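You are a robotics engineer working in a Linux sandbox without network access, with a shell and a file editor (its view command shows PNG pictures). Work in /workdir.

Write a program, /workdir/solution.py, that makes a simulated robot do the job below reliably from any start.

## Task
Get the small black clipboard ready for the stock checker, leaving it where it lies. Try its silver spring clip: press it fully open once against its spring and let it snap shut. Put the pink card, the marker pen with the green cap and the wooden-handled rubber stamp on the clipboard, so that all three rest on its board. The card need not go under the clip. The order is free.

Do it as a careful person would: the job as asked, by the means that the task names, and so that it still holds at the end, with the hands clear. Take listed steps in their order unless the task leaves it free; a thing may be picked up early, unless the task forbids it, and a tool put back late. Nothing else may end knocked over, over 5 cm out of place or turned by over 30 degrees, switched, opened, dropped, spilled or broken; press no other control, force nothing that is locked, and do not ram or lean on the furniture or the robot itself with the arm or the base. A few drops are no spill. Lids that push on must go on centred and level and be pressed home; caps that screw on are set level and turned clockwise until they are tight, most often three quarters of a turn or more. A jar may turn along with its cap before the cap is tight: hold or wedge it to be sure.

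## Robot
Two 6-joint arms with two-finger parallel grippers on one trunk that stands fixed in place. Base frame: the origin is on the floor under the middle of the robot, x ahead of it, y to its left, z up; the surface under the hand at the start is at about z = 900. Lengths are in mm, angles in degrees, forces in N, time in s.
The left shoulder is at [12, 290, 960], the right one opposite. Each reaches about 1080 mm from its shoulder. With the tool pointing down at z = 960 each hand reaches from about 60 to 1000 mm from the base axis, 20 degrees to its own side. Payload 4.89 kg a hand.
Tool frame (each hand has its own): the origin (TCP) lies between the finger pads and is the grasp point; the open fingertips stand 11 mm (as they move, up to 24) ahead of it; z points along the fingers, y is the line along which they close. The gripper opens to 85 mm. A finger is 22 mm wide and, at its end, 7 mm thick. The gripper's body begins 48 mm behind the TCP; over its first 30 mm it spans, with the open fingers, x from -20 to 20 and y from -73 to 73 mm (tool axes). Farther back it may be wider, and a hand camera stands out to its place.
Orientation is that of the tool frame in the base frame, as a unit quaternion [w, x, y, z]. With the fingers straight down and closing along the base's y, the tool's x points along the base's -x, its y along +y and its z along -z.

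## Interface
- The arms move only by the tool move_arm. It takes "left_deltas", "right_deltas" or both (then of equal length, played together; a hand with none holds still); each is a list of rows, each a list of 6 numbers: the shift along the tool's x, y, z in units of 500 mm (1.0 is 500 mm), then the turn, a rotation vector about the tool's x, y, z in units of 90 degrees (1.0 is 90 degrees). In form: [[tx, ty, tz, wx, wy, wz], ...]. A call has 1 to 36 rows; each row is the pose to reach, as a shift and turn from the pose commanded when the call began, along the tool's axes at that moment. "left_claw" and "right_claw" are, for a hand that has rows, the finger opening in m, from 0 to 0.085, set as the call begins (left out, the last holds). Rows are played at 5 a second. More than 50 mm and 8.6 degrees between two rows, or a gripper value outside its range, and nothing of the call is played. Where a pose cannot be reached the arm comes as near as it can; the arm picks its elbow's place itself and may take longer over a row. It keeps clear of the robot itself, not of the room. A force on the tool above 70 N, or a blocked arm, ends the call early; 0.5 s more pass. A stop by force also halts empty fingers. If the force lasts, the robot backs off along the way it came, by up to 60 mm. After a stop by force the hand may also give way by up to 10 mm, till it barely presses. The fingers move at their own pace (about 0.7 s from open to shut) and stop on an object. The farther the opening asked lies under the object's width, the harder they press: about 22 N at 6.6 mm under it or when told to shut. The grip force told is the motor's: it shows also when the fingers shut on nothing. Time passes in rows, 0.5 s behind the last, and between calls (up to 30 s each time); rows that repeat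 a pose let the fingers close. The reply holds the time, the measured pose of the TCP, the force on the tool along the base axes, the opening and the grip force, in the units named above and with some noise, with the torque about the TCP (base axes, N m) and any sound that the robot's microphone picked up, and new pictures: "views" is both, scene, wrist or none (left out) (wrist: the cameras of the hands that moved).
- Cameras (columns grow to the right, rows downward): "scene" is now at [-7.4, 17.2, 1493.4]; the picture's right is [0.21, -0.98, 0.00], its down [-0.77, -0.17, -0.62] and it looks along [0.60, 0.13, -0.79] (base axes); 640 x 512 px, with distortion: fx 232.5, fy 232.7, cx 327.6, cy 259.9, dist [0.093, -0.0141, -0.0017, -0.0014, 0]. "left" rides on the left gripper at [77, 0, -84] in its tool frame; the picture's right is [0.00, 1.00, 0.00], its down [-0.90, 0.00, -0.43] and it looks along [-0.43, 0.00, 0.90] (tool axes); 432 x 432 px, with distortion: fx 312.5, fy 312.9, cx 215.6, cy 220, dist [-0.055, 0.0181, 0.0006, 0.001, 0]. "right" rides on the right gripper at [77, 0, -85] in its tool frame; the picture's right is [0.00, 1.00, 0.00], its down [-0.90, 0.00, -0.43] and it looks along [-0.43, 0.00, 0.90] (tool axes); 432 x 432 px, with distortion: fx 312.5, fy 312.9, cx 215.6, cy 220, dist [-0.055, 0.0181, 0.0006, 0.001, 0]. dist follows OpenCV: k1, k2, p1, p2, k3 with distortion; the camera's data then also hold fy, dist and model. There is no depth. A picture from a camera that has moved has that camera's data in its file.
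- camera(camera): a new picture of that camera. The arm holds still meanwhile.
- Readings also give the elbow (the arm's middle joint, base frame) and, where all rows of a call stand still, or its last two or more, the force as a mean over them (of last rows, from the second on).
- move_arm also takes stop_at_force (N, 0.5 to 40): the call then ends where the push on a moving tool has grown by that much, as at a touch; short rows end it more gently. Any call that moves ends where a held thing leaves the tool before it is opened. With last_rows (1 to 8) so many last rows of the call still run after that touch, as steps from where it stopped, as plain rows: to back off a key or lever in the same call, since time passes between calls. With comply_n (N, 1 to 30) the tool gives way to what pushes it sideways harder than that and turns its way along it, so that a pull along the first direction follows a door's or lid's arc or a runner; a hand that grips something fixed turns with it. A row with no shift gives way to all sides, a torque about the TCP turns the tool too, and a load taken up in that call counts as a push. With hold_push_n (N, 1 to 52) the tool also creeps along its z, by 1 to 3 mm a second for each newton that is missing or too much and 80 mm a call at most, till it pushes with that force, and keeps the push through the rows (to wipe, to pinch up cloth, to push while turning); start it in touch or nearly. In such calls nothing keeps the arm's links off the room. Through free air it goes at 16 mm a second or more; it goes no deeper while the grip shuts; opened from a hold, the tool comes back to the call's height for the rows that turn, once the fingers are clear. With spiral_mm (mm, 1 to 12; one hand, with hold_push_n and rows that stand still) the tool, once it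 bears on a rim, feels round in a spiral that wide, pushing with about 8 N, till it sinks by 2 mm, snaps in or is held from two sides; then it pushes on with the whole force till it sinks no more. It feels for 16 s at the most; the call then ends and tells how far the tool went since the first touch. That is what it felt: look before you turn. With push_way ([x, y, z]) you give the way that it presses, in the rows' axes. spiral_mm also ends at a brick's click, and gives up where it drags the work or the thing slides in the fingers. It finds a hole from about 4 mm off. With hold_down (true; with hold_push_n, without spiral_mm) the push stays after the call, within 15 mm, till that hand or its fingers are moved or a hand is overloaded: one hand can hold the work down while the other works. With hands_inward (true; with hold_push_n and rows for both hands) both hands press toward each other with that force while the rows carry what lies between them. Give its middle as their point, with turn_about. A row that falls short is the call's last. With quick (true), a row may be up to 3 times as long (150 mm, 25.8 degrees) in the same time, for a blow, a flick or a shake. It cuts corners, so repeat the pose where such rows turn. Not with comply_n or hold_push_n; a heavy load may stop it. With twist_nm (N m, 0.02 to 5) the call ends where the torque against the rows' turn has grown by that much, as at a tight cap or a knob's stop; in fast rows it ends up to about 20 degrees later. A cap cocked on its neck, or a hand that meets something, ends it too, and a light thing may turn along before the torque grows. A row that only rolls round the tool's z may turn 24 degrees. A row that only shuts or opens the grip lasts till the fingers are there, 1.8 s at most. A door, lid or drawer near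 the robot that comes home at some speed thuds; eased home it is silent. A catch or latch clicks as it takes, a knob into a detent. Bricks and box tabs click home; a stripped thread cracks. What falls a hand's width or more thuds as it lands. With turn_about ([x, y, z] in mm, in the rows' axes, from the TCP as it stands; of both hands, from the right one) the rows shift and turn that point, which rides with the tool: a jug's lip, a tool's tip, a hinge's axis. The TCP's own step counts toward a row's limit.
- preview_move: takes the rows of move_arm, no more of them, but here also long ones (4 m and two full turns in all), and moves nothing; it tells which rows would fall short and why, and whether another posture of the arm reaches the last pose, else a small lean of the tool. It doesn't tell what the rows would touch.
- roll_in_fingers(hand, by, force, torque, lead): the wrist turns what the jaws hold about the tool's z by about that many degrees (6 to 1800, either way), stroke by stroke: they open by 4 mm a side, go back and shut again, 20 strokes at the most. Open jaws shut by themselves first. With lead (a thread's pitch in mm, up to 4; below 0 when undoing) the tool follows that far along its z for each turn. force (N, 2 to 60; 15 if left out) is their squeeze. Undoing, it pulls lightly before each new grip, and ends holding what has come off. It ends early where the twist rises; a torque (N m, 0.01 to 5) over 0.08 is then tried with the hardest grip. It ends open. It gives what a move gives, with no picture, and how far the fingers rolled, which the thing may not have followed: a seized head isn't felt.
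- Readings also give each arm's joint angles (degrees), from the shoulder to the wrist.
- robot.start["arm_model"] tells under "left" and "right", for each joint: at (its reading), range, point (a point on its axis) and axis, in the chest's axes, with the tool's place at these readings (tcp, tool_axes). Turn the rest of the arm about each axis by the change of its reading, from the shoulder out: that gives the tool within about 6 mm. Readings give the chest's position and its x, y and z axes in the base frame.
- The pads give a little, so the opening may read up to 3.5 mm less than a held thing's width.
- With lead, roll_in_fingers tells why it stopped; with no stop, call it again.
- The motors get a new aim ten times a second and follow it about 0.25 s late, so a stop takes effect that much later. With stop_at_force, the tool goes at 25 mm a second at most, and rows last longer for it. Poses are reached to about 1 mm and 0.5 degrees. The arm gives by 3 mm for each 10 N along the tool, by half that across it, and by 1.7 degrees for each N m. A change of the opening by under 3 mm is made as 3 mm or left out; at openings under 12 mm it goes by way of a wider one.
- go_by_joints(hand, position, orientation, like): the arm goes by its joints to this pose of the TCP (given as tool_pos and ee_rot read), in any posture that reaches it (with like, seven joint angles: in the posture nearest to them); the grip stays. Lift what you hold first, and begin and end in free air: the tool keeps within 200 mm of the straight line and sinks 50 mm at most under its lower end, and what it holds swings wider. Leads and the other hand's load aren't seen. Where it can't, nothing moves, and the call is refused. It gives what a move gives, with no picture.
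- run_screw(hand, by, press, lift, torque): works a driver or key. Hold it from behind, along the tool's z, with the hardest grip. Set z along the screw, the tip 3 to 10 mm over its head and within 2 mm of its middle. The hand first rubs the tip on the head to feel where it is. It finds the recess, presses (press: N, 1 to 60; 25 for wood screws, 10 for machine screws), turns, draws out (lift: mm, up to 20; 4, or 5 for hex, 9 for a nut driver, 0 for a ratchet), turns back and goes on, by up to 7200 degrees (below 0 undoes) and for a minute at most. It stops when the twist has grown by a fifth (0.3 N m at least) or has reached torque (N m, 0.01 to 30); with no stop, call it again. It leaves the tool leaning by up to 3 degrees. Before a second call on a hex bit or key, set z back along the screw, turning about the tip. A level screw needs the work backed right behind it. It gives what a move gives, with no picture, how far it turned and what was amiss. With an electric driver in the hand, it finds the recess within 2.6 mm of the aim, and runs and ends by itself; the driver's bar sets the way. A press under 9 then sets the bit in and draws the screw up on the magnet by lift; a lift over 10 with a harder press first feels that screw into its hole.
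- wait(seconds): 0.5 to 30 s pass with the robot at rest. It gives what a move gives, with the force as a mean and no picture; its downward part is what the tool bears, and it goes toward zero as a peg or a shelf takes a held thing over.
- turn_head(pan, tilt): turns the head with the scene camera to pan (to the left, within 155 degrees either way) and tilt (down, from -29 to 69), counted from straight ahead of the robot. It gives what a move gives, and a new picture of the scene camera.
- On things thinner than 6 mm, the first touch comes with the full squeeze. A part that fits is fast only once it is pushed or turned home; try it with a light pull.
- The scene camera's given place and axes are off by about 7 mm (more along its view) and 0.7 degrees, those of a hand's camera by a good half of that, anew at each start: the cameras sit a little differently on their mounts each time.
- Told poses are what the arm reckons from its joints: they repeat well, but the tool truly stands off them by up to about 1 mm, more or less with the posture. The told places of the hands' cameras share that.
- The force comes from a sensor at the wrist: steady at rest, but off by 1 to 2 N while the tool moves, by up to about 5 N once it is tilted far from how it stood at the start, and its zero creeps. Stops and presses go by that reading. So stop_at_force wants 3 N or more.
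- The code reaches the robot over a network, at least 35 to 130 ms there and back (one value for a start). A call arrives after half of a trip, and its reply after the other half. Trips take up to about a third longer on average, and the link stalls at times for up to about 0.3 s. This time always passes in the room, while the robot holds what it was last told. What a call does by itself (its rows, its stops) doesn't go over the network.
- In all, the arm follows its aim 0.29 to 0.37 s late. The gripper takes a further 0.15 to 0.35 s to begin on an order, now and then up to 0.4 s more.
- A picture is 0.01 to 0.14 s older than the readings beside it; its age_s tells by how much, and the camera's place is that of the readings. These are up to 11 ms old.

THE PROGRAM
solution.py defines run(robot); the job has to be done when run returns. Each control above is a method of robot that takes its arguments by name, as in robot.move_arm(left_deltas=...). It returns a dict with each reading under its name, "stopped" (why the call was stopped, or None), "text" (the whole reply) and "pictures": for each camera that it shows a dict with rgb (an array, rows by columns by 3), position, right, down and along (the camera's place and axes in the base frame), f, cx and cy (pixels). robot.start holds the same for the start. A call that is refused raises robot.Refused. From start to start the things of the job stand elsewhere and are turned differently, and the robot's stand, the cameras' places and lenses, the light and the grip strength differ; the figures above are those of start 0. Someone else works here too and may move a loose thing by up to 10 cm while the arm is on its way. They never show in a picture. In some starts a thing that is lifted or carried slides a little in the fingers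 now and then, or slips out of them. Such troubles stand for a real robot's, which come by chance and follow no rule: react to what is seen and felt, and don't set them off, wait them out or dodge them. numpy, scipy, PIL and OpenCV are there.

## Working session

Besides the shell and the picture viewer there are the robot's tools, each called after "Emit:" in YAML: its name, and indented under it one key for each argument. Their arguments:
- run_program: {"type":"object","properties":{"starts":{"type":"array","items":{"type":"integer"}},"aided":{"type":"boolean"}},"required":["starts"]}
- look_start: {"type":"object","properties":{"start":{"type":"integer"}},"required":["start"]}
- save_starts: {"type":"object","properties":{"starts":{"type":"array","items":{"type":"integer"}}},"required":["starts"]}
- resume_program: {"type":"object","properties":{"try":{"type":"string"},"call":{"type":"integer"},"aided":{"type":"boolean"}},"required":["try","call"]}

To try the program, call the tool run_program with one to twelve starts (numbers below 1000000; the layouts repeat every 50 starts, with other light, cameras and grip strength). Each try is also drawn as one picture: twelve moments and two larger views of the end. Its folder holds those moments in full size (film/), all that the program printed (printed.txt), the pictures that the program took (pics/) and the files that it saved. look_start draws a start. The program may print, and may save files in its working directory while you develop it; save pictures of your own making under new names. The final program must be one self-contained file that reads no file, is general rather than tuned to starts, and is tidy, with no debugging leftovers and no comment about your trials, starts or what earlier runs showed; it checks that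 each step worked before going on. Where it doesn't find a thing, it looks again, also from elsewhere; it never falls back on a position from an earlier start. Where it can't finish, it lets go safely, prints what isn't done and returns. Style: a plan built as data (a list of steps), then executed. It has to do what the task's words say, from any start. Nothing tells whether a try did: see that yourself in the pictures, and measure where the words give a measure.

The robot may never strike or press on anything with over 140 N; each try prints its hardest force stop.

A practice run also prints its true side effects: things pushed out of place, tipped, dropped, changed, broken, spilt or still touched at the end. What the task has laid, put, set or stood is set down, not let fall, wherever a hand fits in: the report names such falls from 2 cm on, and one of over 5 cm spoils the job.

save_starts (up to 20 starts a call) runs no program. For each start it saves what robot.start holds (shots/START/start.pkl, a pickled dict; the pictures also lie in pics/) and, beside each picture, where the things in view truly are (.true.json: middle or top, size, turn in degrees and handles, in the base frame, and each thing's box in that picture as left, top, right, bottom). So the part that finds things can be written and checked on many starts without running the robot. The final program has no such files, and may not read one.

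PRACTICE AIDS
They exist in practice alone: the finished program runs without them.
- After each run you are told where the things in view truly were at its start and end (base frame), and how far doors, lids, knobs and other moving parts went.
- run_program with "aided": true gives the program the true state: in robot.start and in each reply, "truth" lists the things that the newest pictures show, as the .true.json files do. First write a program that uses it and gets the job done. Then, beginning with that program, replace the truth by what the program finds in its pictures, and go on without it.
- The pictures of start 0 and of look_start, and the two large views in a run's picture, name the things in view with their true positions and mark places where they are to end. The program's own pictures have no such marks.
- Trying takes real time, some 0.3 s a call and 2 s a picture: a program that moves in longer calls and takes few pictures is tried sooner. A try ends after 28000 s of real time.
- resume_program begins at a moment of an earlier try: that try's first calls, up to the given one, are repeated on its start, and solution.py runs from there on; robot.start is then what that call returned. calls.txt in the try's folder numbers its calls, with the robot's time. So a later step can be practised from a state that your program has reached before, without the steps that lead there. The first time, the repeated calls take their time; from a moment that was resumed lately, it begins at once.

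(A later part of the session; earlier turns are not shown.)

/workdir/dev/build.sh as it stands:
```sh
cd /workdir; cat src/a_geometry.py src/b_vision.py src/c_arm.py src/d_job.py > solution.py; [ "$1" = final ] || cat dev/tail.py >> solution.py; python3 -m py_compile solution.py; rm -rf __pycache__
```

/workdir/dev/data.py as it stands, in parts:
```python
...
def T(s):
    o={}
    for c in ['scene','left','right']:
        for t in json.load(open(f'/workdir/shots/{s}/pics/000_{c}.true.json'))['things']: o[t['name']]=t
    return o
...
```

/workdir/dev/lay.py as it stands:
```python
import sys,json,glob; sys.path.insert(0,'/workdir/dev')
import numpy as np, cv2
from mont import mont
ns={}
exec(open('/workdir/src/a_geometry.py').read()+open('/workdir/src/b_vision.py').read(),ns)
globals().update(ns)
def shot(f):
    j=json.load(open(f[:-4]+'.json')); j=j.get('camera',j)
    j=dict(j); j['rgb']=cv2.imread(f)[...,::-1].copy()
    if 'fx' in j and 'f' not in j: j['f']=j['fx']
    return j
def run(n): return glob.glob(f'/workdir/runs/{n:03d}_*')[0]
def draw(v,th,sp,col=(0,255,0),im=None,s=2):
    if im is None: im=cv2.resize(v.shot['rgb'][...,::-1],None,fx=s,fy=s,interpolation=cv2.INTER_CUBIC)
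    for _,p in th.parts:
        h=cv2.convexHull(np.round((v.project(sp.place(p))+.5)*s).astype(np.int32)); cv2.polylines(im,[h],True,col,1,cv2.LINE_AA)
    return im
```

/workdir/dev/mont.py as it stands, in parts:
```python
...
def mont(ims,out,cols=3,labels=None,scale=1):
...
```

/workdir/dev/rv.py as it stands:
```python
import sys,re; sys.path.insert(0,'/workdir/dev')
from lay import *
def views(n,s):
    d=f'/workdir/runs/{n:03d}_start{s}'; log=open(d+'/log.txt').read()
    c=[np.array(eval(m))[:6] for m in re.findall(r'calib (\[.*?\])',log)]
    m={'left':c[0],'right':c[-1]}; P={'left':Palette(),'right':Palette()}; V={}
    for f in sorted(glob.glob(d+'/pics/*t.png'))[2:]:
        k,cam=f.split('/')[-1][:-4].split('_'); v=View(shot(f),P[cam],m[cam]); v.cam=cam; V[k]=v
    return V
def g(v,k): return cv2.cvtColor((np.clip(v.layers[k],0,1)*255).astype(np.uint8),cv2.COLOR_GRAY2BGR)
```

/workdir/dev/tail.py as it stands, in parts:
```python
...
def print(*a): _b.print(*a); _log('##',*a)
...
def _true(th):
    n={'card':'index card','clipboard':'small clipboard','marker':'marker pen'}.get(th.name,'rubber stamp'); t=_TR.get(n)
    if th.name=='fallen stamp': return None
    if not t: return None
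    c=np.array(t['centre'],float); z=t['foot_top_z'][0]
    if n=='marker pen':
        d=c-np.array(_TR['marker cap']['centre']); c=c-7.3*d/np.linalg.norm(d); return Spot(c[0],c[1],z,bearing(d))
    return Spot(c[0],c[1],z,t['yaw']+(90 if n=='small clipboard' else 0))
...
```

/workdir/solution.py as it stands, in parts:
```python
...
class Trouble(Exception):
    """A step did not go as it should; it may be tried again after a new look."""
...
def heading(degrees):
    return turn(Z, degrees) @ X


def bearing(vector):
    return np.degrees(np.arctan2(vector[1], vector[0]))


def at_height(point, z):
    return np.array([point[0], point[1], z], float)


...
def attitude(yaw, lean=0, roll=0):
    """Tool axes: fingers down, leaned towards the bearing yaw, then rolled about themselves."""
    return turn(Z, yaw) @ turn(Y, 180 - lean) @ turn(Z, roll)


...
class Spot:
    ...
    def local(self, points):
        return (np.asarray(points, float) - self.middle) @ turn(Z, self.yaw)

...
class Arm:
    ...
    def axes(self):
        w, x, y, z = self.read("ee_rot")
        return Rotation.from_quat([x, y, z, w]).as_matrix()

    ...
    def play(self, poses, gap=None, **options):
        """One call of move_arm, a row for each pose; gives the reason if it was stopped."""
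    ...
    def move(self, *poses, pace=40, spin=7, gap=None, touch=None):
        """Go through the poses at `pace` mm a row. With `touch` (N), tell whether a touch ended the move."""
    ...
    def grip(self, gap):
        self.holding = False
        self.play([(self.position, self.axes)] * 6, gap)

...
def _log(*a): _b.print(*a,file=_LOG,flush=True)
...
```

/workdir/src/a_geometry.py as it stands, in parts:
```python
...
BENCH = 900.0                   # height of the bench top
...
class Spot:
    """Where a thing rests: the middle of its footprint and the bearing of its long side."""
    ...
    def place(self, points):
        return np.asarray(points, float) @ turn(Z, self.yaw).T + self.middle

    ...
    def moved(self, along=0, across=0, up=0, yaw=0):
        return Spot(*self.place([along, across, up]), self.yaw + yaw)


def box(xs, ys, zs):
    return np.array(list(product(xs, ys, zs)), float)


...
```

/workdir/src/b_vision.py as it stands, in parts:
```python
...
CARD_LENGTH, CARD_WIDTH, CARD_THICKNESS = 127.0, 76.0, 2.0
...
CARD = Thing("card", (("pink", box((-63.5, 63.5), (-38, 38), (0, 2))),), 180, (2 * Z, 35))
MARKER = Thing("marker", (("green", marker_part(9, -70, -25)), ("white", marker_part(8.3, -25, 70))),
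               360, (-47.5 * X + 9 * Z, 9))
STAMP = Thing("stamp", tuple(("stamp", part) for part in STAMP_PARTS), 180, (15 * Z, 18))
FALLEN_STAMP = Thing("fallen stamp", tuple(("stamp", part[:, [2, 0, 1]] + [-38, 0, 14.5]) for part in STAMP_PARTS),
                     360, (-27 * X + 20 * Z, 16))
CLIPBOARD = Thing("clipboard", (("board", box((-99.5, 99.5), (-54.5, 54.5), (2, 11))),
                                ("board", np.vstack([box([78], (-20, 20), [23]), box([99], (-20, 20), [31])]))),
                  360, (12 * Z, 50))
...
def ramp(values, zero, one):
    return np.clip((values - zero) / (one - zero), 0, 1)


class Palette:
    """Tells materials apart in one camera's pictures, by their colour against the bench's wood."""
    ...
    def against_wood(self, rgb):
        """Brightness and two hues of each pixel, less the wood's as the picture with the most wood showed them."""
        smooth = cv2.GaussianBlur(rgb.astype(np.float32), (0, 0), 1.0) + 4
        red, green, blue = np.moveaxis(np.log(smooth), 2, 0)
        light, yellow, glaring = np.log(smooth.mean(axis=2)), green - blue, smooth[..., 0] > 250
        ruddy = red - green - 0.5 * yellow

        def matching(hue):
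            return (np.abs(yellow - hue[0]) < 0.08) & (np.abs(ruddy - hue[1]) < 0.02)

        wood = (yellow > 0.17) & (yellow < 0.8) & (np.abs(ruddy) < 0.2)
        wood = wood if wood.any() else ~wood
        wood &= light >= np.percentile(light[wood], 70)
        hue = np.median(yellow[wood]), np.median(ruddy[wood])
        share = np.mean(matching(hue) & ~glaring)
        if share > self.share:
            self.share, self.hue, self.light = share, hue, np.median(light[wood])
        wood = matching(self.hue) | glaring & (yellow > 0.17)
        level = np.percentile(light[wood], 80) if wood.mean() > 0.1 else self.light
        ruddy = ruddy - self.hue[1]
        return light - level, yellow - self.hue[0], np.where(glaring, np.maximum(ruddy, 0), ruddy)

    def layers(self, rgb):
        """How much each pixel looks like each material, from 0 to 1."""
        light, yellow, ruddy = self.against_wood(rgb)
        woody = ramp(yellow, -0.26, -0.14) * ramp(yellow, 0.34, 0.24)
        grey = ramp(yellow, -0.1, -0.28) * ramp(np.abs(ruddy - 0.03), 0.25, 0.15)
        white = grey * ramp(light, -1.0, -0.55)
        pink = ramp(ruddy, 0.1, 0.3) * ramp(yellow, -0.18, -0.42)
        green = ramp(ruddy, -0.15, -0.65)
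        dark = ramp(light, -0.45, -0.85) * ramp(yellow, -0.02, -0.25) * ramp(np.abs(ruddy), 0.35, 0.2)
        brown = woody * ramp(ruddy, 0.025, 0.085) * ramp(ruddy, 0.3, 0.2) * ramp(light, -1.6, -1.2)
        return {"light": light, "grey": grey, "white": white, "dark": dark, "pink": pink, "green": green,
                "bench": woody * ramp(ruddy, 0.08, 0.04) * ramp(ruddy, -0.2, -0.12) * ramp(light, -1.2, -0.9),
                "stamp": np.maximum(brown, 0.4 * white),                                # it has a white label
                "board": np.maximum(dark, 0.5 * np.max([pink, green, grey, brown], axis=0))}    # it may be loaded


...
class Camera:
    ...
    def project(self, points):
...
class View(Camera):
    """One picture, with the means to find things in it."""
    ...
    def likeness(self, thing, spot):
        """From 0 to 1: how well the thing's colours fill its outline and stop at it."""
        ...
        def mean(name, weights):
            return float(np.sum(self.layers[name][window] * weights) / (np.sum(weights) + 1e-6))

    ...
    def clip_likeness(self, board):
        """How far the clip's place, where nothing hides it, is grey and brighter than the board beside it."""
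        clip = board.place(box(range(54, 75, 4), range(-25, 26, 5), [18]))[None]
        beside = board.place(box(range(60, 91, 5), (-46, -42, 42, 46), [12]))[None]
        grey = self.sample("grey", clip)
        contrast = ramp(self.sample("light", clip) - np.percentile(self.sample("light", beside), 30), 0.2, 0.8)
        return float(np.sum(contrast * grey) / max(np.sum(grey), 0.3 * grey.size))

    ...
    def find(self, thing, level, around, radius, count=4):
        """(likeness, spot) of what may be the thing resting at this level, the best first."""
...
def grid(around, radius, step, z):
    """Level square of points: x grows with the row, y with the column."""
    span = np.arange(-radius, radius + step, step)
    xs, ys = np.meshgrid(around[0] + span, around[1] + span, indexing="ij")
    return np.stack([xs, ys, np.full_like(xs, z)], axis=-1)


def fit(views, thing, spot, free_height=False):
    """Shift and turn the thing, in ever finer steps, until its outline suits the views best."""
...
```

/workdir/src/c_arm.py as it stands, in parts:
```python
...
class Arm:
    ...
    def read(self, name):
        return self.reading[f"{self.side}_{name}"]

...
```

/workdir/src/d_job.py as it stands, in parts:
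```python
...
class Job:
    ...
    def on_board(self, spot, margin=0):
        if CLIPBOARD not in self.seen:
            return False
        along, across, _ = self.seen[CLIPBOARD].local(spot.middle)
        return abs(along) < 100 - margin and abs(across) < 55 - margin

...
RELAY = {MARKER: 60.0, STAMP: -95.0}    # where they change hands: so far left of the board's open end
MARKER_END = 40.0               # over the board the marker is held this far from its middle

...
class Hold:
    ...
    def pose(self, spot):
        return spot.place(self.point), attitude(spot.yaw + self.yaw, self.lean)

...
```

View /workdir/view/a.png

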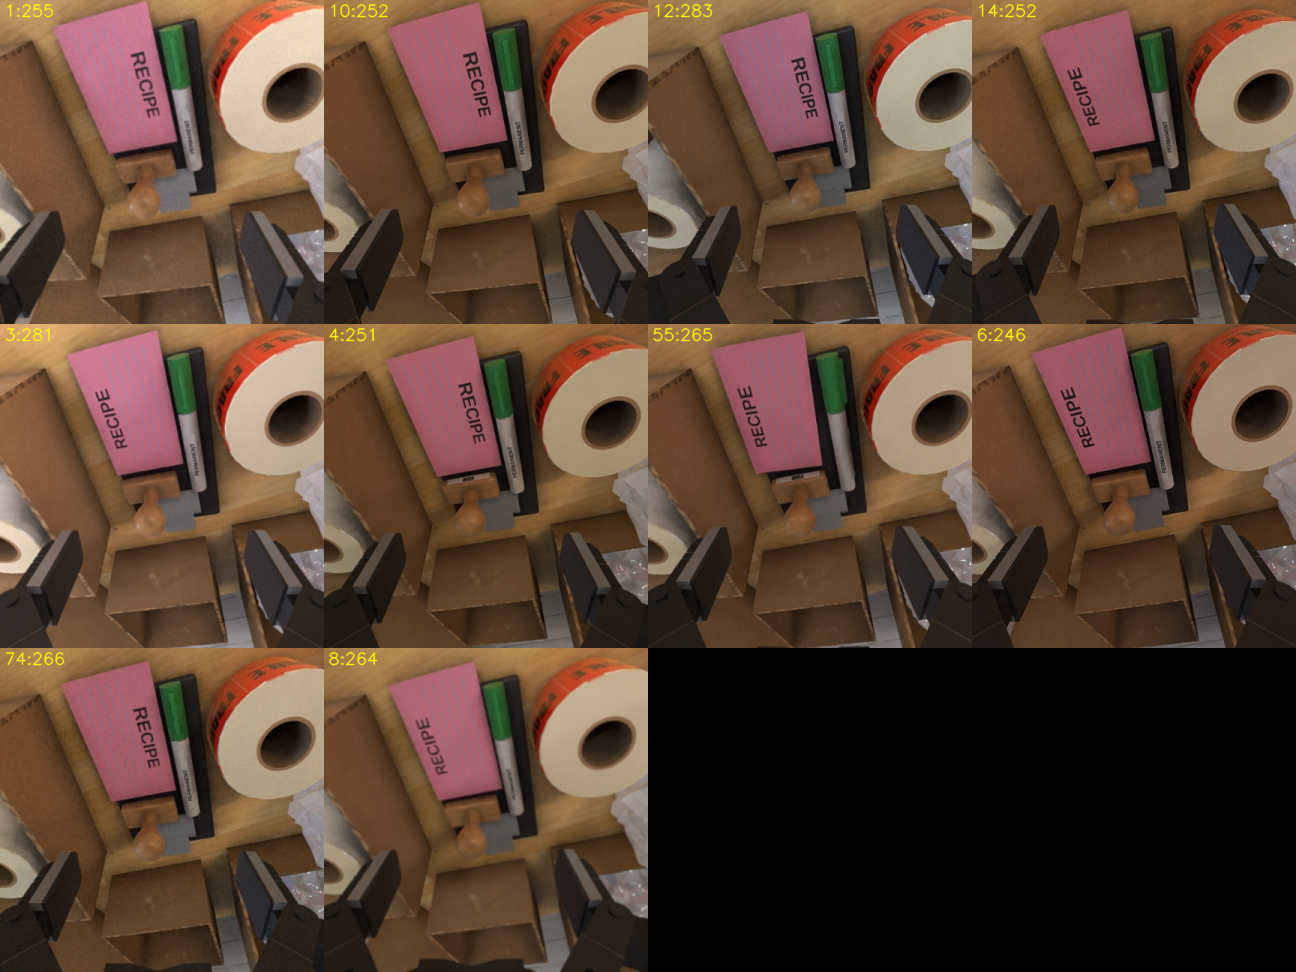

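```bash
cd /workdir && sed -n '1,/try the clip/p' runs/021_start12/log.txt | cut -c1-150; grep -n -B1 -A8 'fallen' runs/020_start7/log.txt | cut -c1-150 | head -50; ls runs/020_start7/pics | tr '\n' ' ' | sed 's/[0-9]*_[a-z]*.json //g' | cut -c1-1200; cat dev/fitstamp.py | head -30; cat dev/mont.py
```

```text
0 0.0 find the bench's edge
   edge (382.0,-149.4,900.0,-0.5)
   edge (398.0,-149.1,900.0,1.0)
5 8.6 learn the left camera
   11 measure marker (580.5,322.0,900.0,89.8) [0.87, 0.83] err(0.5,2.3,0.0,-0.2)
   calib [-0.43, -2.34, -0.59, -0.31, 0.15, -0.46, 0.06, 0.79, 0.41] n 34 max res 2.3
21 30.1 learn the right camera
   27 measure card (500.4,-136.6,900.0,-83.5) [0.94, 0.91] err(-0.6,4.4,0.0,-0.5)
   calib [-4.38, -0.41, -8.25, 0.11, 0.08, 0.13, 5.09, -0.16, 0.34] n 34 max res 2.3
37 52.3 find the clipboard
   60 measure clipboard (734.5,-175.6,900.0,-12.0) [0.99, 0.99] err(-0.5,-0.6,0.0,0.0)
60 84.1 try the clip
20-## bring the stamp over: TEST dropped
21:   67 measure fallen stamp (590.5,239.0,900.0,-1.0) [0.56, 0.53] 
22-   free [534.9 237.6 900. ] [502.9 313.6 900. ]
23:   72 confirm fallen stamp d [-7.5  0.4] 0.0 0.65 
24:   74 confirm fallen stamp d [0.3 0.2] 0.2 0.68 
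25-     75 grip 0 [616.4 239.3 927.5] 30.4 20.8
26-     80 grip 42 [493.1 313.8 968.3] 42.4 0.1
27-   86 measure stamp (503.6,313.9,900.0,86.2) [0.92, 0.91] err(-0.4,-0.1,0.0,0.2)
28-   free [ 547.8 -253.7  900. ] [ 547.8 -253.7  900. ]
29-   lane aside 0
30-   91 confirm stamp d [ 0.7 -0. ] 0.0 0.92 err(0.3,-0.2,0.0,0.2)
31-   93 confirm stamp d [-0.5  0.3] -0.2 0.86 err(-0.2,0.1,0.0,0.0)
32-     94 grip 0 [504.8 313.4 963.7] 30.8 20.8
000_left.png 000_right.png 000_scene.png 004_scene.png 006_right.png 009_scene.png 011_left.png 014_left.png 016_left.png 019_left.png 021_left.png 024_left.png 026_left.png 029_scene.png 031_right.png 034_right.png 036_right.png 039_right.png 041_right.png 044_right.png 046_right.png 049_scene.png 051_right.png 054_right.png 056_scene.png 058_left.png 061_left.png 063_left.png 066_left.png 069_left.png 072_left.png 081_left.png 083_left.png 085_left.png 089_left.png 092_left.png 104_left.png 107_left.png 109_left.png 113_left.png 115_left.png 127_right.png 130_right.png 133_left.png 135_left.png 138_left.png 141_left.png 144_left.png 152_left.png 154_left.png 156_left.png 158_left.png 162_left.png 164_left.png 176_right.png 178_right.png 180_right.png 182_right.png 186_right.png 188_right.png 198_right.png 200_right.png 202_right.png 205_right.png 207_right.png 209_right.png 212_right.png 214_right.png 224_right.png 227_right.png 
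import sys; sys.path.insert(0,'/workdir/dev')
from lay import *
m=np.array([-0.04, -0.18, -1.05, 0.22, -0.15, -0.06]); mr=np.array([0.54, -0.45, -0.36, 0.05, 0.03, -0.06])
A=Spot(728,375,900,73);B=Spot(560,276,900,58);C=Spot(545,-301,900,18)
G=[[A,['120_left','122_left','129_left','131_left','134_left','136_left']],[B,['146_left','148_left','155_left','157_left','160_left','162_left']],[C,['230_right','232_right']]]
for g in G:
    g[1]=[View(shot(run(12)+f'/pics/{n}.png'),m if 'left' in n else mr) for n in g[1]]
def model(p):
    a,b,z0,z1,c,r0,r1,r2,r3,r4,r5,top=p
    return Thing('s',tuple(('stamp',q) for q in (np.vstack([box((-a,a),(-b,b),(z0+c,z1-c)),box((-a+c,a-c),(-b+c,b-c),(z0,z1))]),lathe([(7.5,22),(r0,35)]),lathe([(r0,35),(r1,45.5),(r2,54),(r3,61),(r4,68),(r5,73),(0,top)]))),180,STAMP.blob)
p=np.array([30,15,3,22,2,7.3,11.7,14.5,15.5,14,9,76.])
def sc(p):
    th=model(p); return sum(v.support(th,sp)*(np.linalg.norm(v.origin-sp.middle)/250) for sp,vs in G for v in vs)
for it in range(4):
    for g in G: g[0]=fit(g[1],model(p),g[0])
    best=sc(p)
    for st in (1,.5,.25):
        for _ in range(3):
            for i in range(len(p)):
                for s in (st,-st):
                    q=p.copy(); q[i]+=s; v=sc(q)
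                    if v>best and q[4]>=0: best,p=v,q
    print(p,best,[np.round([g[0].x,g[0].y,g[0].yaw],1) for g in G])
for sp,vs in G:
    print([np.round([(f:=fit([v],model(p),sp)).x-sp.x,f.y-sp.y,f.yaw-sp.yaw],1).tolist() for v in vs])
import pickle,sys,cv2,numpy as np
def mont(ims,out,cols=3,labels=None,scale=1):
    H=max(i.shape[0] for i in ims);W=max(i.shape[1] for i in ims); o=[]
    for k,i in enumerate(ims):
        c=np.zeros((H,W,3),np.uint8); c[:i.shape[0],:i.shape[1]]=i if i.ndim==3 else i[...,None]
        if scale!=1: c=cv2.resize(c,None,fx=scale,fy=scale,interpolation=cv2.INTER_CUBIC if scale>1 else cv2.INTER_AREA)
        if labels: cv2.putText(c,str(labels[k]),(4,16),0,0.55,(0,255,255),1,cv2.LINE_AA)
        o.append(c)
    while len(o)%cols: o.append(np.zeros_like(o[0]))
    cv2.imwrite(out,np.vstack([np.hstack(o[i:i+cols]) for i in range(0,len(o),cols)]))
```

```bash
cd /workdir && cat > /tmp/a.py <<'E'
import sys; sys.path.insert(0,'/workdir/dev')
from rv import *
V=views(20,7); ims=[]
sp=Spot(590.5,239,900,-1)
for k,s in (('081',sp),('083',sp),('085',sp),('089',sp.moved(-7.5)),('092',sp.moved(-7.3))):
    v=V[k]; c=v.project(s.middle+15*Z).astype(int)
    im=draw(v,FALLEN_STAMP,s,s=2); st=cv2.resize(g(v,'stamp'),None,fx=2,fy=2)
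    x,y=np.clip(2*c,130,864-130); ims+= [im[y-130:y+130,x-130:x+130],st[y-130:y+130,x-130:x+130]]
mont(ims[::2]+ims[1::2],'/workdir/view/a.png',5)
import os
fs=sorted(glob.glob('/workdir/runs/021_start12/pics/*.png')); fs=[f for f in fs if 46<int(os.path.basename(f)[:3])<78]
mont([cv2.imread(f) for f in fs],'/workdir/view/b.png',4,[os.path.basename(f) for f in fs],0.5)
E
python3 /tmp/a.py
```

```text
(no output)
```

View /workdir/view/a.png

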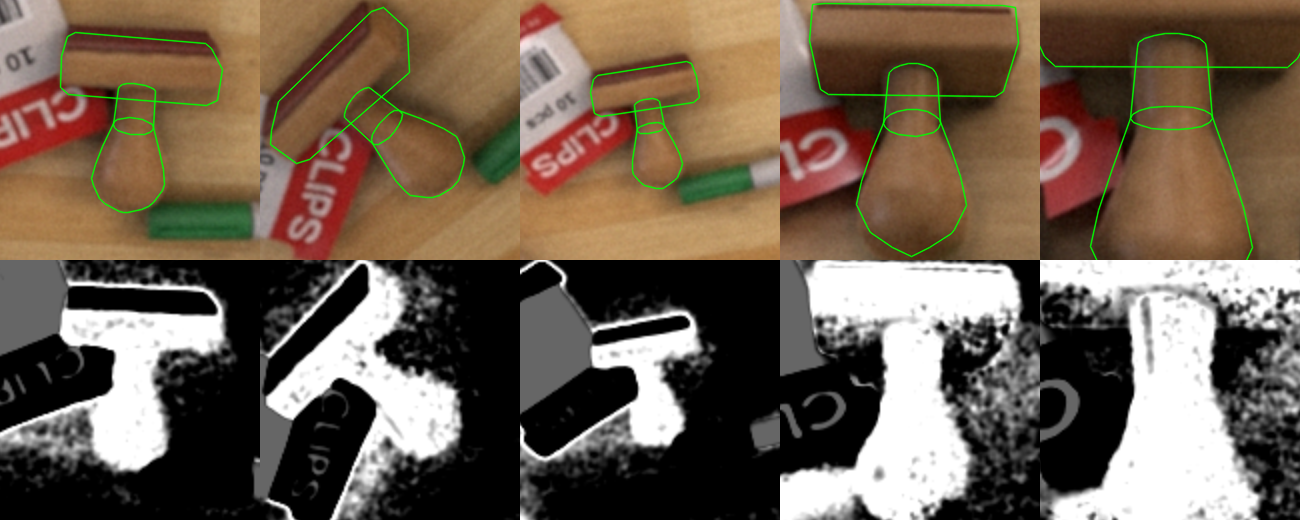

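View /workdir/view/b.png

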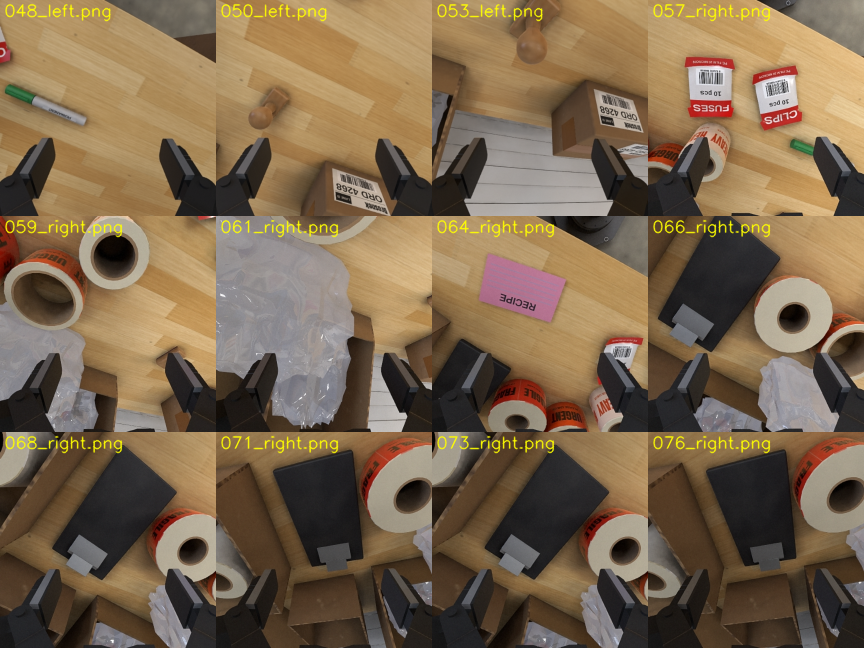

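```bash
cd /workdir && cat > /tmp/a.py <<'E'
import sys; sys.path.insert(0,'/workdir/dev')
from rv import *
d='/workdir/runs/020_start7/pics/'
P=Palette()
for f in sorted(glob.glob(d+'*left.png'))[1:14]: P.layers(shot(f)['rgb'])
V=views(20,7); sp=Spot(590.5,239,900,-1)
for k in ('081','083','085'):
    v=V[k]; l,y,r=P.against_wood(v.shot['rgb'])
    for name,pts in (('rubber',sp.place(box([-38],range(-20,21,5),(8,14,20)))),('sachet red',sp.place(box((-10,-5),(-40,-35),[6]))),('wood',sp.place(box((20,25),(-4,0,4),[28])))):
        p=v.project(pts).round().astype(int); print(k,name,[np.percentile(a[p[:,1],p[:,0]],[10,50,90]).round(2).tolist() for a in (l,y,r)])
fs=sorted(glob.glob('/workdir/runs/021_start12/pics/*scene.png')); P=Palette()
for f in fs[1:5]:
    v=View(shot(f),P); res=v.find(CLIPBOARD,BENCH,np.array([718,0,900.]),620,12)
    print(f[-13:],[(round(a,2),int(s.x),int(s.y),int(s.yaw)) for a,s in res[:4]])
    t=Spot(735,-175,900,-12); print('  at truth',v.likeness(CLIPBOARD,t),v.clip_likeness(t),v.likeness(CLIPBOARD,fit([v],CLIPBOARD,t)),fit([v],CLIPBOARD,t))
im=draw(v,CLIPBOARD,t,s=3); c=3*v.project(t.middle).astype(int)
mont([a[c[1]-150:c[1]+150,c[0]-200:c[0]+200] for a in (im,cv2.resize(g(v,'dark'),None,fx=3,fy=3),cv2.resize(g(v,'bench'),None,fx=3,fy=3))],'/workdir/view/a.png',3)
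E
python3 /tmp/a.py; for s in runs/021_*; do grep -A2 'find the clipboard' $s/log.txt | head -2 | cut -c1-40 | tr '\n' ' '; echo; done
```

```text
081 rubber [[-0.98, -0.82, -0.68], [-0.21, -0.18, -0.14], [0.39, 0.52, 0.63]]
081 sachet red [[-0.66, -0.5, -0.09], [-0.3, -0.27, -0.25], [0.32, 0.76, 1.11]]
081 wood [[-0.48, -0.42, -0.4], [0.07, 0.09, 0.11], [0.08, 0.1, 0.11]]
083 rubber [[-0.99, -0.84, -0.74], [-0.22, -0.18, -0.16], [0.4, 0.52, 0.65]]
083 sachet red [[-0.76, -0.46, -0.12], [-0.32, -0.3, -0.28], [0.27, 0.63, 1.07]]
083 wood [[-0.53, -0.47, -0.46], [0.04, 0.09, 0.11], [0.08, 0.1, 0.1]]
085 rubber [[-0.95, -0.85, -0.72], [-0.17, -0.15, -0.09], [0.36, 0.46, 0.57]]
085 sachet red [[-0.57, -0.34, -0.15], [-0.3, -0.29, -0.26], [0.36, 0.54, 0.86]]
085 wood [[-0.45, -0.42, -0.39], [0.06, 0.09, 0.11], [0.08, 0.1, 0.12]]
003_scene.png [(0.09, 728, -174, -12), (-0.06, 1141, 217, 16), (-0.08, 1249, 70, 16), (-0.14, 1124, -174, 131)]
  at truth 0.053859650678546124 1.0 0.08608565339818597 Spot(x=np.float64(728.4850403317822), y=np.float64(-174.38195558666712), z=np.float64(900.0), yaw=np.float64(-12.25))
008_scene.png [(0.09, 728, -175, -12), (0.0, 688, -409, -37), (-0.05, 1141, 217, 15), (-0.09, 1246, 92, 17)]
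  at truth 0.05351624952922409 1.0 0.09766260849110257 Spot(x=np.float64(728.4449508851094), y=np.float64(-174.57790681006236), z=np.float64(900.0), yaw=np.float64(-12.5))
027_scene.png [(0.07, 728, -175, -12), (-0.05, 1140, 217, 15), (-0.08, 1249, 70, 16), (-0.11, 1275, 107, -178)]
  at truth 0.04982777684926987 1.0 0.07223688197022896 Spot(x=np.float64(728.4549200734942), y=np.float64(-174.52890685034498), z=np.float64(900.0), yaw=np.float64(-12.5))
046_scene.png [(0.12, 728, -175, -12), (-0.0, 689, -408, -38), (-0.06, 1166, 223, 12), (-0.08, 1249, 70, 16)]
  at truth 0.06689942030454316 1.0 0.12478217624872591 Spot(x=np.float64(728.488238807897), y=np.float64(-174.38264760863836), z=np.float64(900.0), yaw=np.float64(-12.5))
37 54.7 find the clipboard    43 measure clipboard (835.3,-224.7,90 
37 54.2 find the clipboard    43 measure clipboard (735.9,-225.1,90 
37 52.3 find the clipboard    60 measure clipboard (734.5,-175.6,90 
37 55.5 find the clipboard    43 measure clipboard (784.6,-176.3,90 
37 56.6 find the clipboard    43 measure clipboard (834.4,-226.2,90 
37 52.8 find the clipboard    43 measure clipboard (785.2,-225.0,90 
37 54.1 find the clipboard    43 measure clipboard (833.9,-175.6,90 
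37 52.1 find the clipboard    43 measure clipboard (784.1,-175.8,90 
37 56.3 find the clipboard    43 measure clipboard (834.8,-224.2,90 
37 56.5 find the clipboard    43 measure clipboard (834.1,-226.1,90 
```

View /workdir/view/a.png

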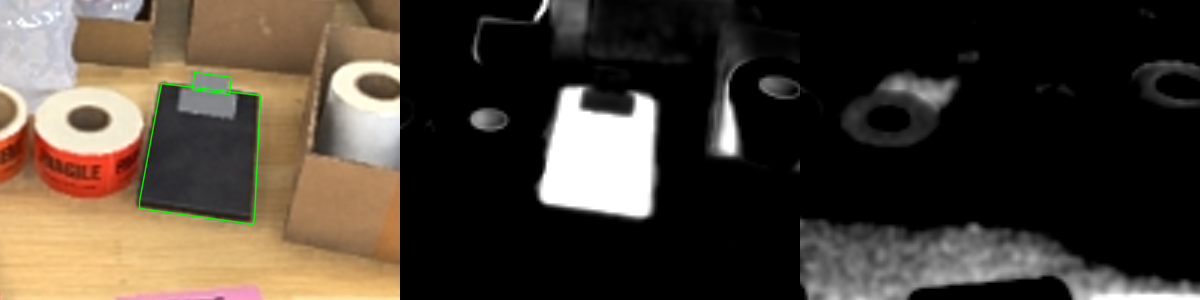

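```bash
cd /workdir && cat > /tmp/a.py <<'E'
import sys; sys.path.insert(0,'/workdir/dev')
from rv import *
ims=[]
for s in (12,14):
    fs=sorted(glob.glob(f'/workdir/runs/021_start{s}/pics/*scene.png')); P=Palette()
    for f in fs[1:3]:
        v=View(shot(f),P); print(P.share,P.hue,P.light)
    l,y,r=P.against_wood(v.shot['rgb'])
    for nm,pt in (('front',(480,-400)),('front',(480,400)),('mid',(600,-230)),('far',(800,400)),('byboard',(760,-260))):
        p=v.project(grid(np.array(pt),10,5,900.)).reshape(-1,2).round().astype(int); print(s,nm,[np.median(a[p[:,1],p[:,0]]).round(3) for a in (l,y,r)],np.median(v.shot['rgb'][p[:,1],p[:,0]],axis=0))
    ims+=[v.shot['rgb'][...,::-1],g(v,'bench'),g(v,'stamp')]
mont(ims,'/workdir/view/a.png',3,None,0.65)
E
python3 /tmp/a.py; ls shots | wc -l; cat dev/data.py
```

```text
0.0009185791015625 (np.float32(0.34535503), np.float32(-0.06862533)) 5.379515
0.0009185791015625 (np.float32(0.34535503), np.float32(-0.06862533)) 5.379515
12 front [np.float32(-0.067), np.float32(0.032), np.float32(0.013)] [255. 221. 150.]
12 front [np.float32(0.042), np.float32(-0.07), np.float32(0.0)] [255. 254. 193.]
12 mid [np.float32(-0.409), np.float32(0.052), np.float32(0.091)] [190. 150. 100.]
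12 far [np.float32(-0.032), np.float32(-0.018), np.float32(0.0)] [255. 234. 169.]
12 byboard [np.float32(-0.661), np.float32(0.093), np.float32(0.102)] [151. 116.  73.]
0.1060272216796875 (np.float32(0.45906878), np.float32(0.039764047)) 5.012025
0.106219482421875 (np.float32(0.45880175), np.float32(0.039791107)) 5.0118337
14 front [np.float32(0.003), np.float32(-0.087), np.float32(-0.009)] [204. 163. 111.]
14 front [np.float32(0.007), np.float32(0.002), np.float32(-0.0)] [215. 163. 101.]
14 mid [np.float32(-0.257), np.float32(0.077), np.float32(0.017)] [170. 122.  69.]
14 far [np.float32(-0.135), np.float32(0.077), np.float32(0.008)] [192. 139.  78.]
14 byboard [np.float32(-0.7), np.float32(0.081), np.float32(0.044)] [111.  75.  40.]
50
import json,pickle,os
def T(s):
    o={}
    for c in ['scene','left','right']:
        for t in json.load(open(f'/workdir/shots/{s}/pics/000_{c}.true.json'))['things']: o[t['name']]=t
    return o
def ST(s): return pickle.load(open(f'/workdir/shots/{s}/start.pkl','rb'))
ALL=sorted(int(x) for x in os.listdir('/workdir/shots'))
```

View /workdir/view/a.png

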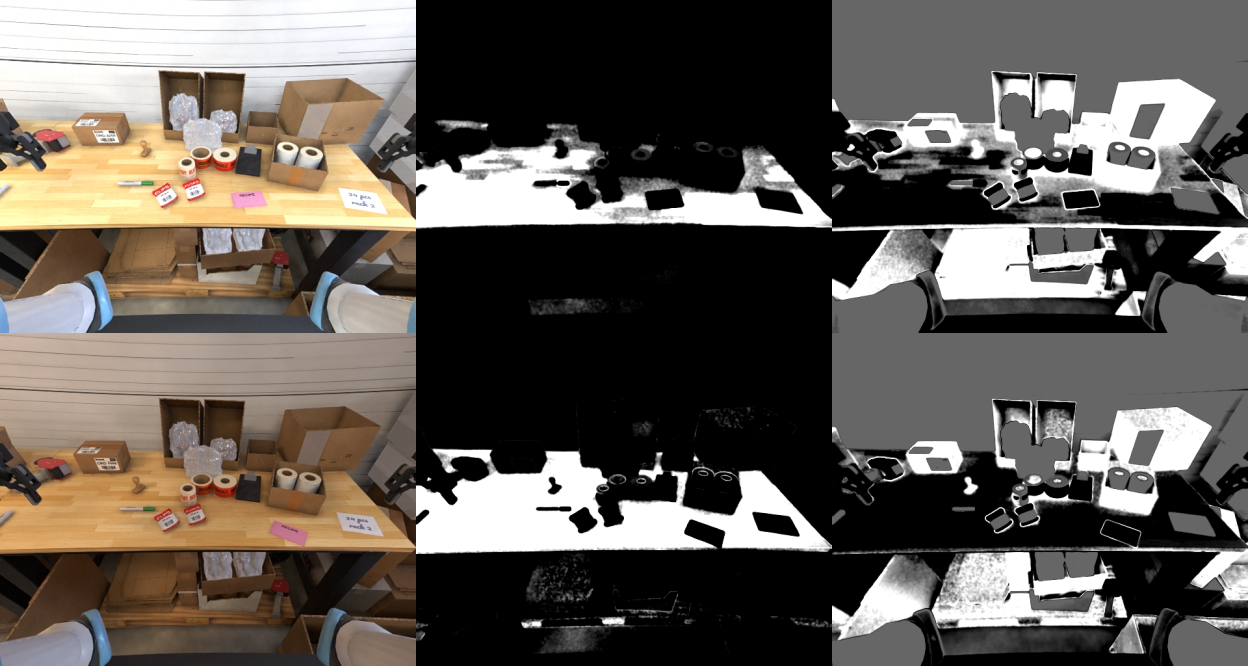

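```bash
cd /workdir && cp -r src /tmp/src_021 && python3 - <<'E'
p='src/b_vision.py'; s=open(p).read()
s=s.replace('''        wood = wood if wood.any() else ~wood
        wood &= light >= np.percentile(light[wood], 70)
''','''        wood = wood if (wood & ~glaring).any() else ~wood
        bright = min(np.percentile(light[wood], 70), np.percentile(light[wood & ~glaring], 90))
        wood &= (light >= bright) & ~glaring
''')
open(p,'w').write(s)
E
cat > /tmp/reg.py <<'E'
import sys; sys.path.insert(0,'/workdir/dev')
import numpy as np,glob,json,cv2
from lay import shot
import data
def load(d):
    ns={}; exec(open(d+'/a_geometry.py').read()+open(d+'/b_vision.py').read(),ns); return ns
O,N=load('/tmp/src_021'),load('/workdir/src')
fs=[sorted(glob.glob(d+'/pics/*scene.png'))[1] for d in sorted(glob.glob('/workdir/runs/0[12][0-9]_*')) if len(glob.glob(d+'/pics/*scene.png'))>1]
fs+=[f'/workdir/shots/{s}/pics/000_{c}.png' for s in data.ALL for c in ('scene','left','right')]
for f in fs:
    sh=shot(f); r=[]
    for ns in (O,N):
        P=ns['Palette'](); L=P.layers(sh['rgb']); r.append((P.share,*P.hue,L['bench'].mean()))
    r=np.array(r,float)
    if abs(r[0,2]-r[1,2])>0.008 or abs(r[0,1]-r[1,1])>0.03: print(f[9:],'glare',np.mean(sh['rgb'][...,0]>250).round(2),r.round(3).tolist())
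print(len(fs))
E
python3 /tmp/reg.py
```

```text
runs/021_start12/pics/003_scene.png glare 0.23 [[0.001, 0.345, -0.069, 0.135], [0.031, 0.365, -0.008, 0.198]]
shots/1/pics/000_left.png glare 0.41 [[0.0, 0.325, -0.081, 0.238], [0.032, 0.367, 0.068, 0.486]]
shots/1/pics/000_right.png glare 0.25 [[0.0, 0.335, -0.027, 0.297], [0.067, 0.391, 0.033, 0.374]]
shots/3/pics/000_right.png glare 0.17 [[0.0, 0.337, -0.014, 0.255], [0.069, 0.355, 0.035, 0.346]]
shots/12/pics/000_scene.png glare 0.23 [[0.001, 0.345, -0.067, 0.145], [0.03, 0.378, -0.009, 0.207]]
shots/23/pics/000_left.png glare 0.08 [[0.093, 0.334, 0.012, 0.409], [0.128, 0.322, 0.021, 0.431]]
shots/26/pics/000_scene.png glare 0.21 [[0.009, 0.484, -0.014, 0.174], [0.04, 0.506, 0.01, 0.187]]
shots/61/pics/000_right.png glare 0.29 [[0.0, 0.41, -0.055, 0.216], [0.059, 0.477, 0.032, 0.348]]
182
```

```bash
cd /workdir && cat > /tmp/a.py <<'E'
import sys; sys.path.insert(0,'/workdir/dev')
import numpy as np,glob,json,cv2
from lay import shot
from mont import mont
import data
src=open('/workdir/src/a_geometry.py').read()+open('/workdir/src/b_vision.py').read()
ims=[]
for th in (250,240):
    ns={}; exec(src.replace('> 250',f'> {th}'),ns)
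    for f,s in (('runs/021_start12/pics/003_scene.png',12),('shots/26/pics/000_scene.png',26),('shots/1/pics/000_left.png',1)):
        P=ns['Palette'](); v=ns['View'](shot(f),P); T=data.T(s)
        out=[]
        for n,t in (('small clipboard','CLIPBOARD'),('rubber stamp','STAMP'),('index card','CARD'),('marker pen','MARKER')):
            c=np.array(T[n]['centre']); r=v.find(ns[t],900,np.array([c[0],c[1],900.]),80,3); out.append(round(r[0][0],2) if r else None)
        print(th,f,np.round(P.hue,3),out)
E
python3 /tmp/a.py
```

```text
250 runs/021_start12/pics/003_scene.png [ 0.365 -0.008] [0.92, 0.77, 0.9, 0.71]
250 shots/26/pics/000_scene.png [0.506 0.01 ] [0.8, 0.73, 0.9, 0.67]
250 shots/1/pics/000_left.png [0.367 0.068] [None, 0.29, None, 0.76]
240 runs/021_start12/pics/003_scene.png [ 0.365 -0.002] [0.92, 0.71, 0.9, 0.72]
240 shots/26/pics/000_scene.png [0.481 0.012] [0.79, 0.71, 0.88, 0.68]
240 shots/1/pics/000_left.png [0.377 0.071] [None, 0.29, None, 0.76]
```

```bash
cd /workdir && python3 - <<'E'
p='src/b_vision.py'; s=open(p).read()
s=s.replace('''tuple(("stamp", part[:, [2, 0, 1]] + [-38, 0, 14.5])''','''tuple(("fallen", part[:, [2, 0, 1]] + [-38, 0, 14.5])''')
s=s.replace('''        return {"light": light,''','''        rubber = ramp(ruddy, 0.15, 0.3) * ramp(yellow, -0.4, -0.25) * ramp(light, -0.4, -0.65)
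        return {"light": light,''')
s=s.replace('''                "board": np.maximum(dark,''','''                "fallen": np.max([brown, rubber, 0.4 * white], axis=0),                 # its rubber face shows
                "board": np.maximum(dark,''')
open(p,'w').write(s)
p='src/d_job.py'; s=open(p).read()
s=s.replace("MARKER_END = 40.0 ","MARKER_END = 47.0 ")
open(p,'w').write(s)
E
cat > /tmp/a.py <<'E'
import sys; sys.path.insert(0,'/workdir/dev')
from rv import *
V=views(20,7); sp=Spot(590.5,239,900,-1)
for ks in (('081','083'),('083','085'),('081','085')):
    vs=[V[k] for k in ks]; f=fit(vs,FALLEN_STAMP,sp); print(f,[round(v.likeness(FALLEN_STAMP,f),2) for v in vs])
E
python3 /tmp/a.py
cat > dev/drop2.py <<'E'


# ======== recovery test: deliberate drops
_CASES=%s
_case=[None]; _dropped=set()
_ease=ease_card_down
def ease_card_down(job,slot):
    u=_case[0][0]
    if u is None or CARD in _dropped: return _ease(job,slot)
    _dropped.add(CARD); arm=job.right; ax=attitude(slot.yaw,68,90)
    far=lambda a,h:(slot.place([CARD_LENGTH/2+a,0,h])-CARD_LENGTH*ax[:,2],ax)
    ob=at_height(arm.position+75*arm.axes[:,2],far(0,10)[0][2])
    arm.move((ob,attitude(bearing(arm.axes[:,2]),68,90)),far(min(u,-125),10),far(u,10),pace=15,spin=4)
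    job.seen[CARD]=Spot(*at_height(arm.position+55*arm.axes[:,2],BENCH),slot.yaw)
    arm.holding=False; arm.play([(arm.position,arm.axes)]*3,40); arm.play([(arm.position-45*heading(slot.yaw),arm.axes)]*2,40,quick=True); arm.grip(0)
    raise Trouble('TEST dropped')
_carry=carry
def carry(job,arm,thing,hold,route,clearance):
    u=_case[0][1 if thing is MARKER else 2]
    if u is not None and thing not in _dropped and arm is job.right and job.on_board(route[-1]):
        _dropped.add(thing); b=job.seen[CLIPBOARD]; h=BENCH+clearance
        at=Spot(*b.place([u,b.local(route[-1].middle)[1],0]),route[-1].yaw)
        arm.move(*(hold.pose(replace(s,z=h)) for s in route[:-1]+[at]),pace=22,spin=5)
        job.seen[thing]=Spot(*at_height(arm.position,route[-1].z),route[-1].yaw); arm.grip(arm.gap+14)
        raise Trouble('TEST dropped')
    return _carry(job,arm,thing,hold,route,clearance)
_run2=run
def run(robot):
    c=[t for t in robot.start['truth'] if t['name']=='rubber stamp'][0]['centre']
    _case[0]=_CASES[int(c[0]),int(c[1])]; _log('case',_case[0]); _run2(robot)
PLAN=[s for s in PLAN if s.action is not try_clip]
E
cat > dev/mkdrop.py <<'E'
import sys; sys.path.insert(0,'/workdir/dev')
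import data,os
cases=eval(sys.argv[1]); C={}
for s,c in cases.items():
    p=data.T(s%50)['rubber stamp']['centre']; C[int(p[0]),int(p[1])]=c
os.system('sh /workdir/dev/build.sh')
open('/workdir/solution.py','a').write(open('/workdir/dev/'+(sys.argv[2] if len(sys.argv)>2 else 'drop2.py')).read()%repr(C))
E
python3 dev/mkdrop.py '{15:(-125,-150,-125),17:(-85,-110,-105),18:(-45,-75,-40),19:(-18,None,5),21:(15,-130,-118),22:(None,-95,-135)}' && python3 -m py_compile solution.py && grep -n '^_CASES' solution.py; rm -rf __pycache__
```

```text
Spot(x=np.float64(585.750761524218), y=np.float64(238.55235721931186), z=np.float64(900.0), yaw=np.float64(0.25)) [0.67, 0.7]
Spot(x=np.float64(586.000761524218), y=np.float64(238.55235721931186), z=np.float64(900.0), yaw=np.float64(0.0)) [0.7, 0.69]
Spot(x=np.float64(585.7437139949111), y=np.float64(238.78078599987703), z=np.float64(900.0), yaw=np.float64(-0.75)) [0.68, 0.69]
1228:_CASES={(770, 321): (-125, -150, -125), (672, 217): (-85, -110, -105), (690, 298): (-45, -75, -40), (530, 308): (-18, None, 5), (813, 238): (15, -130, -118), (699, 453): (None, -95, -135)}
```

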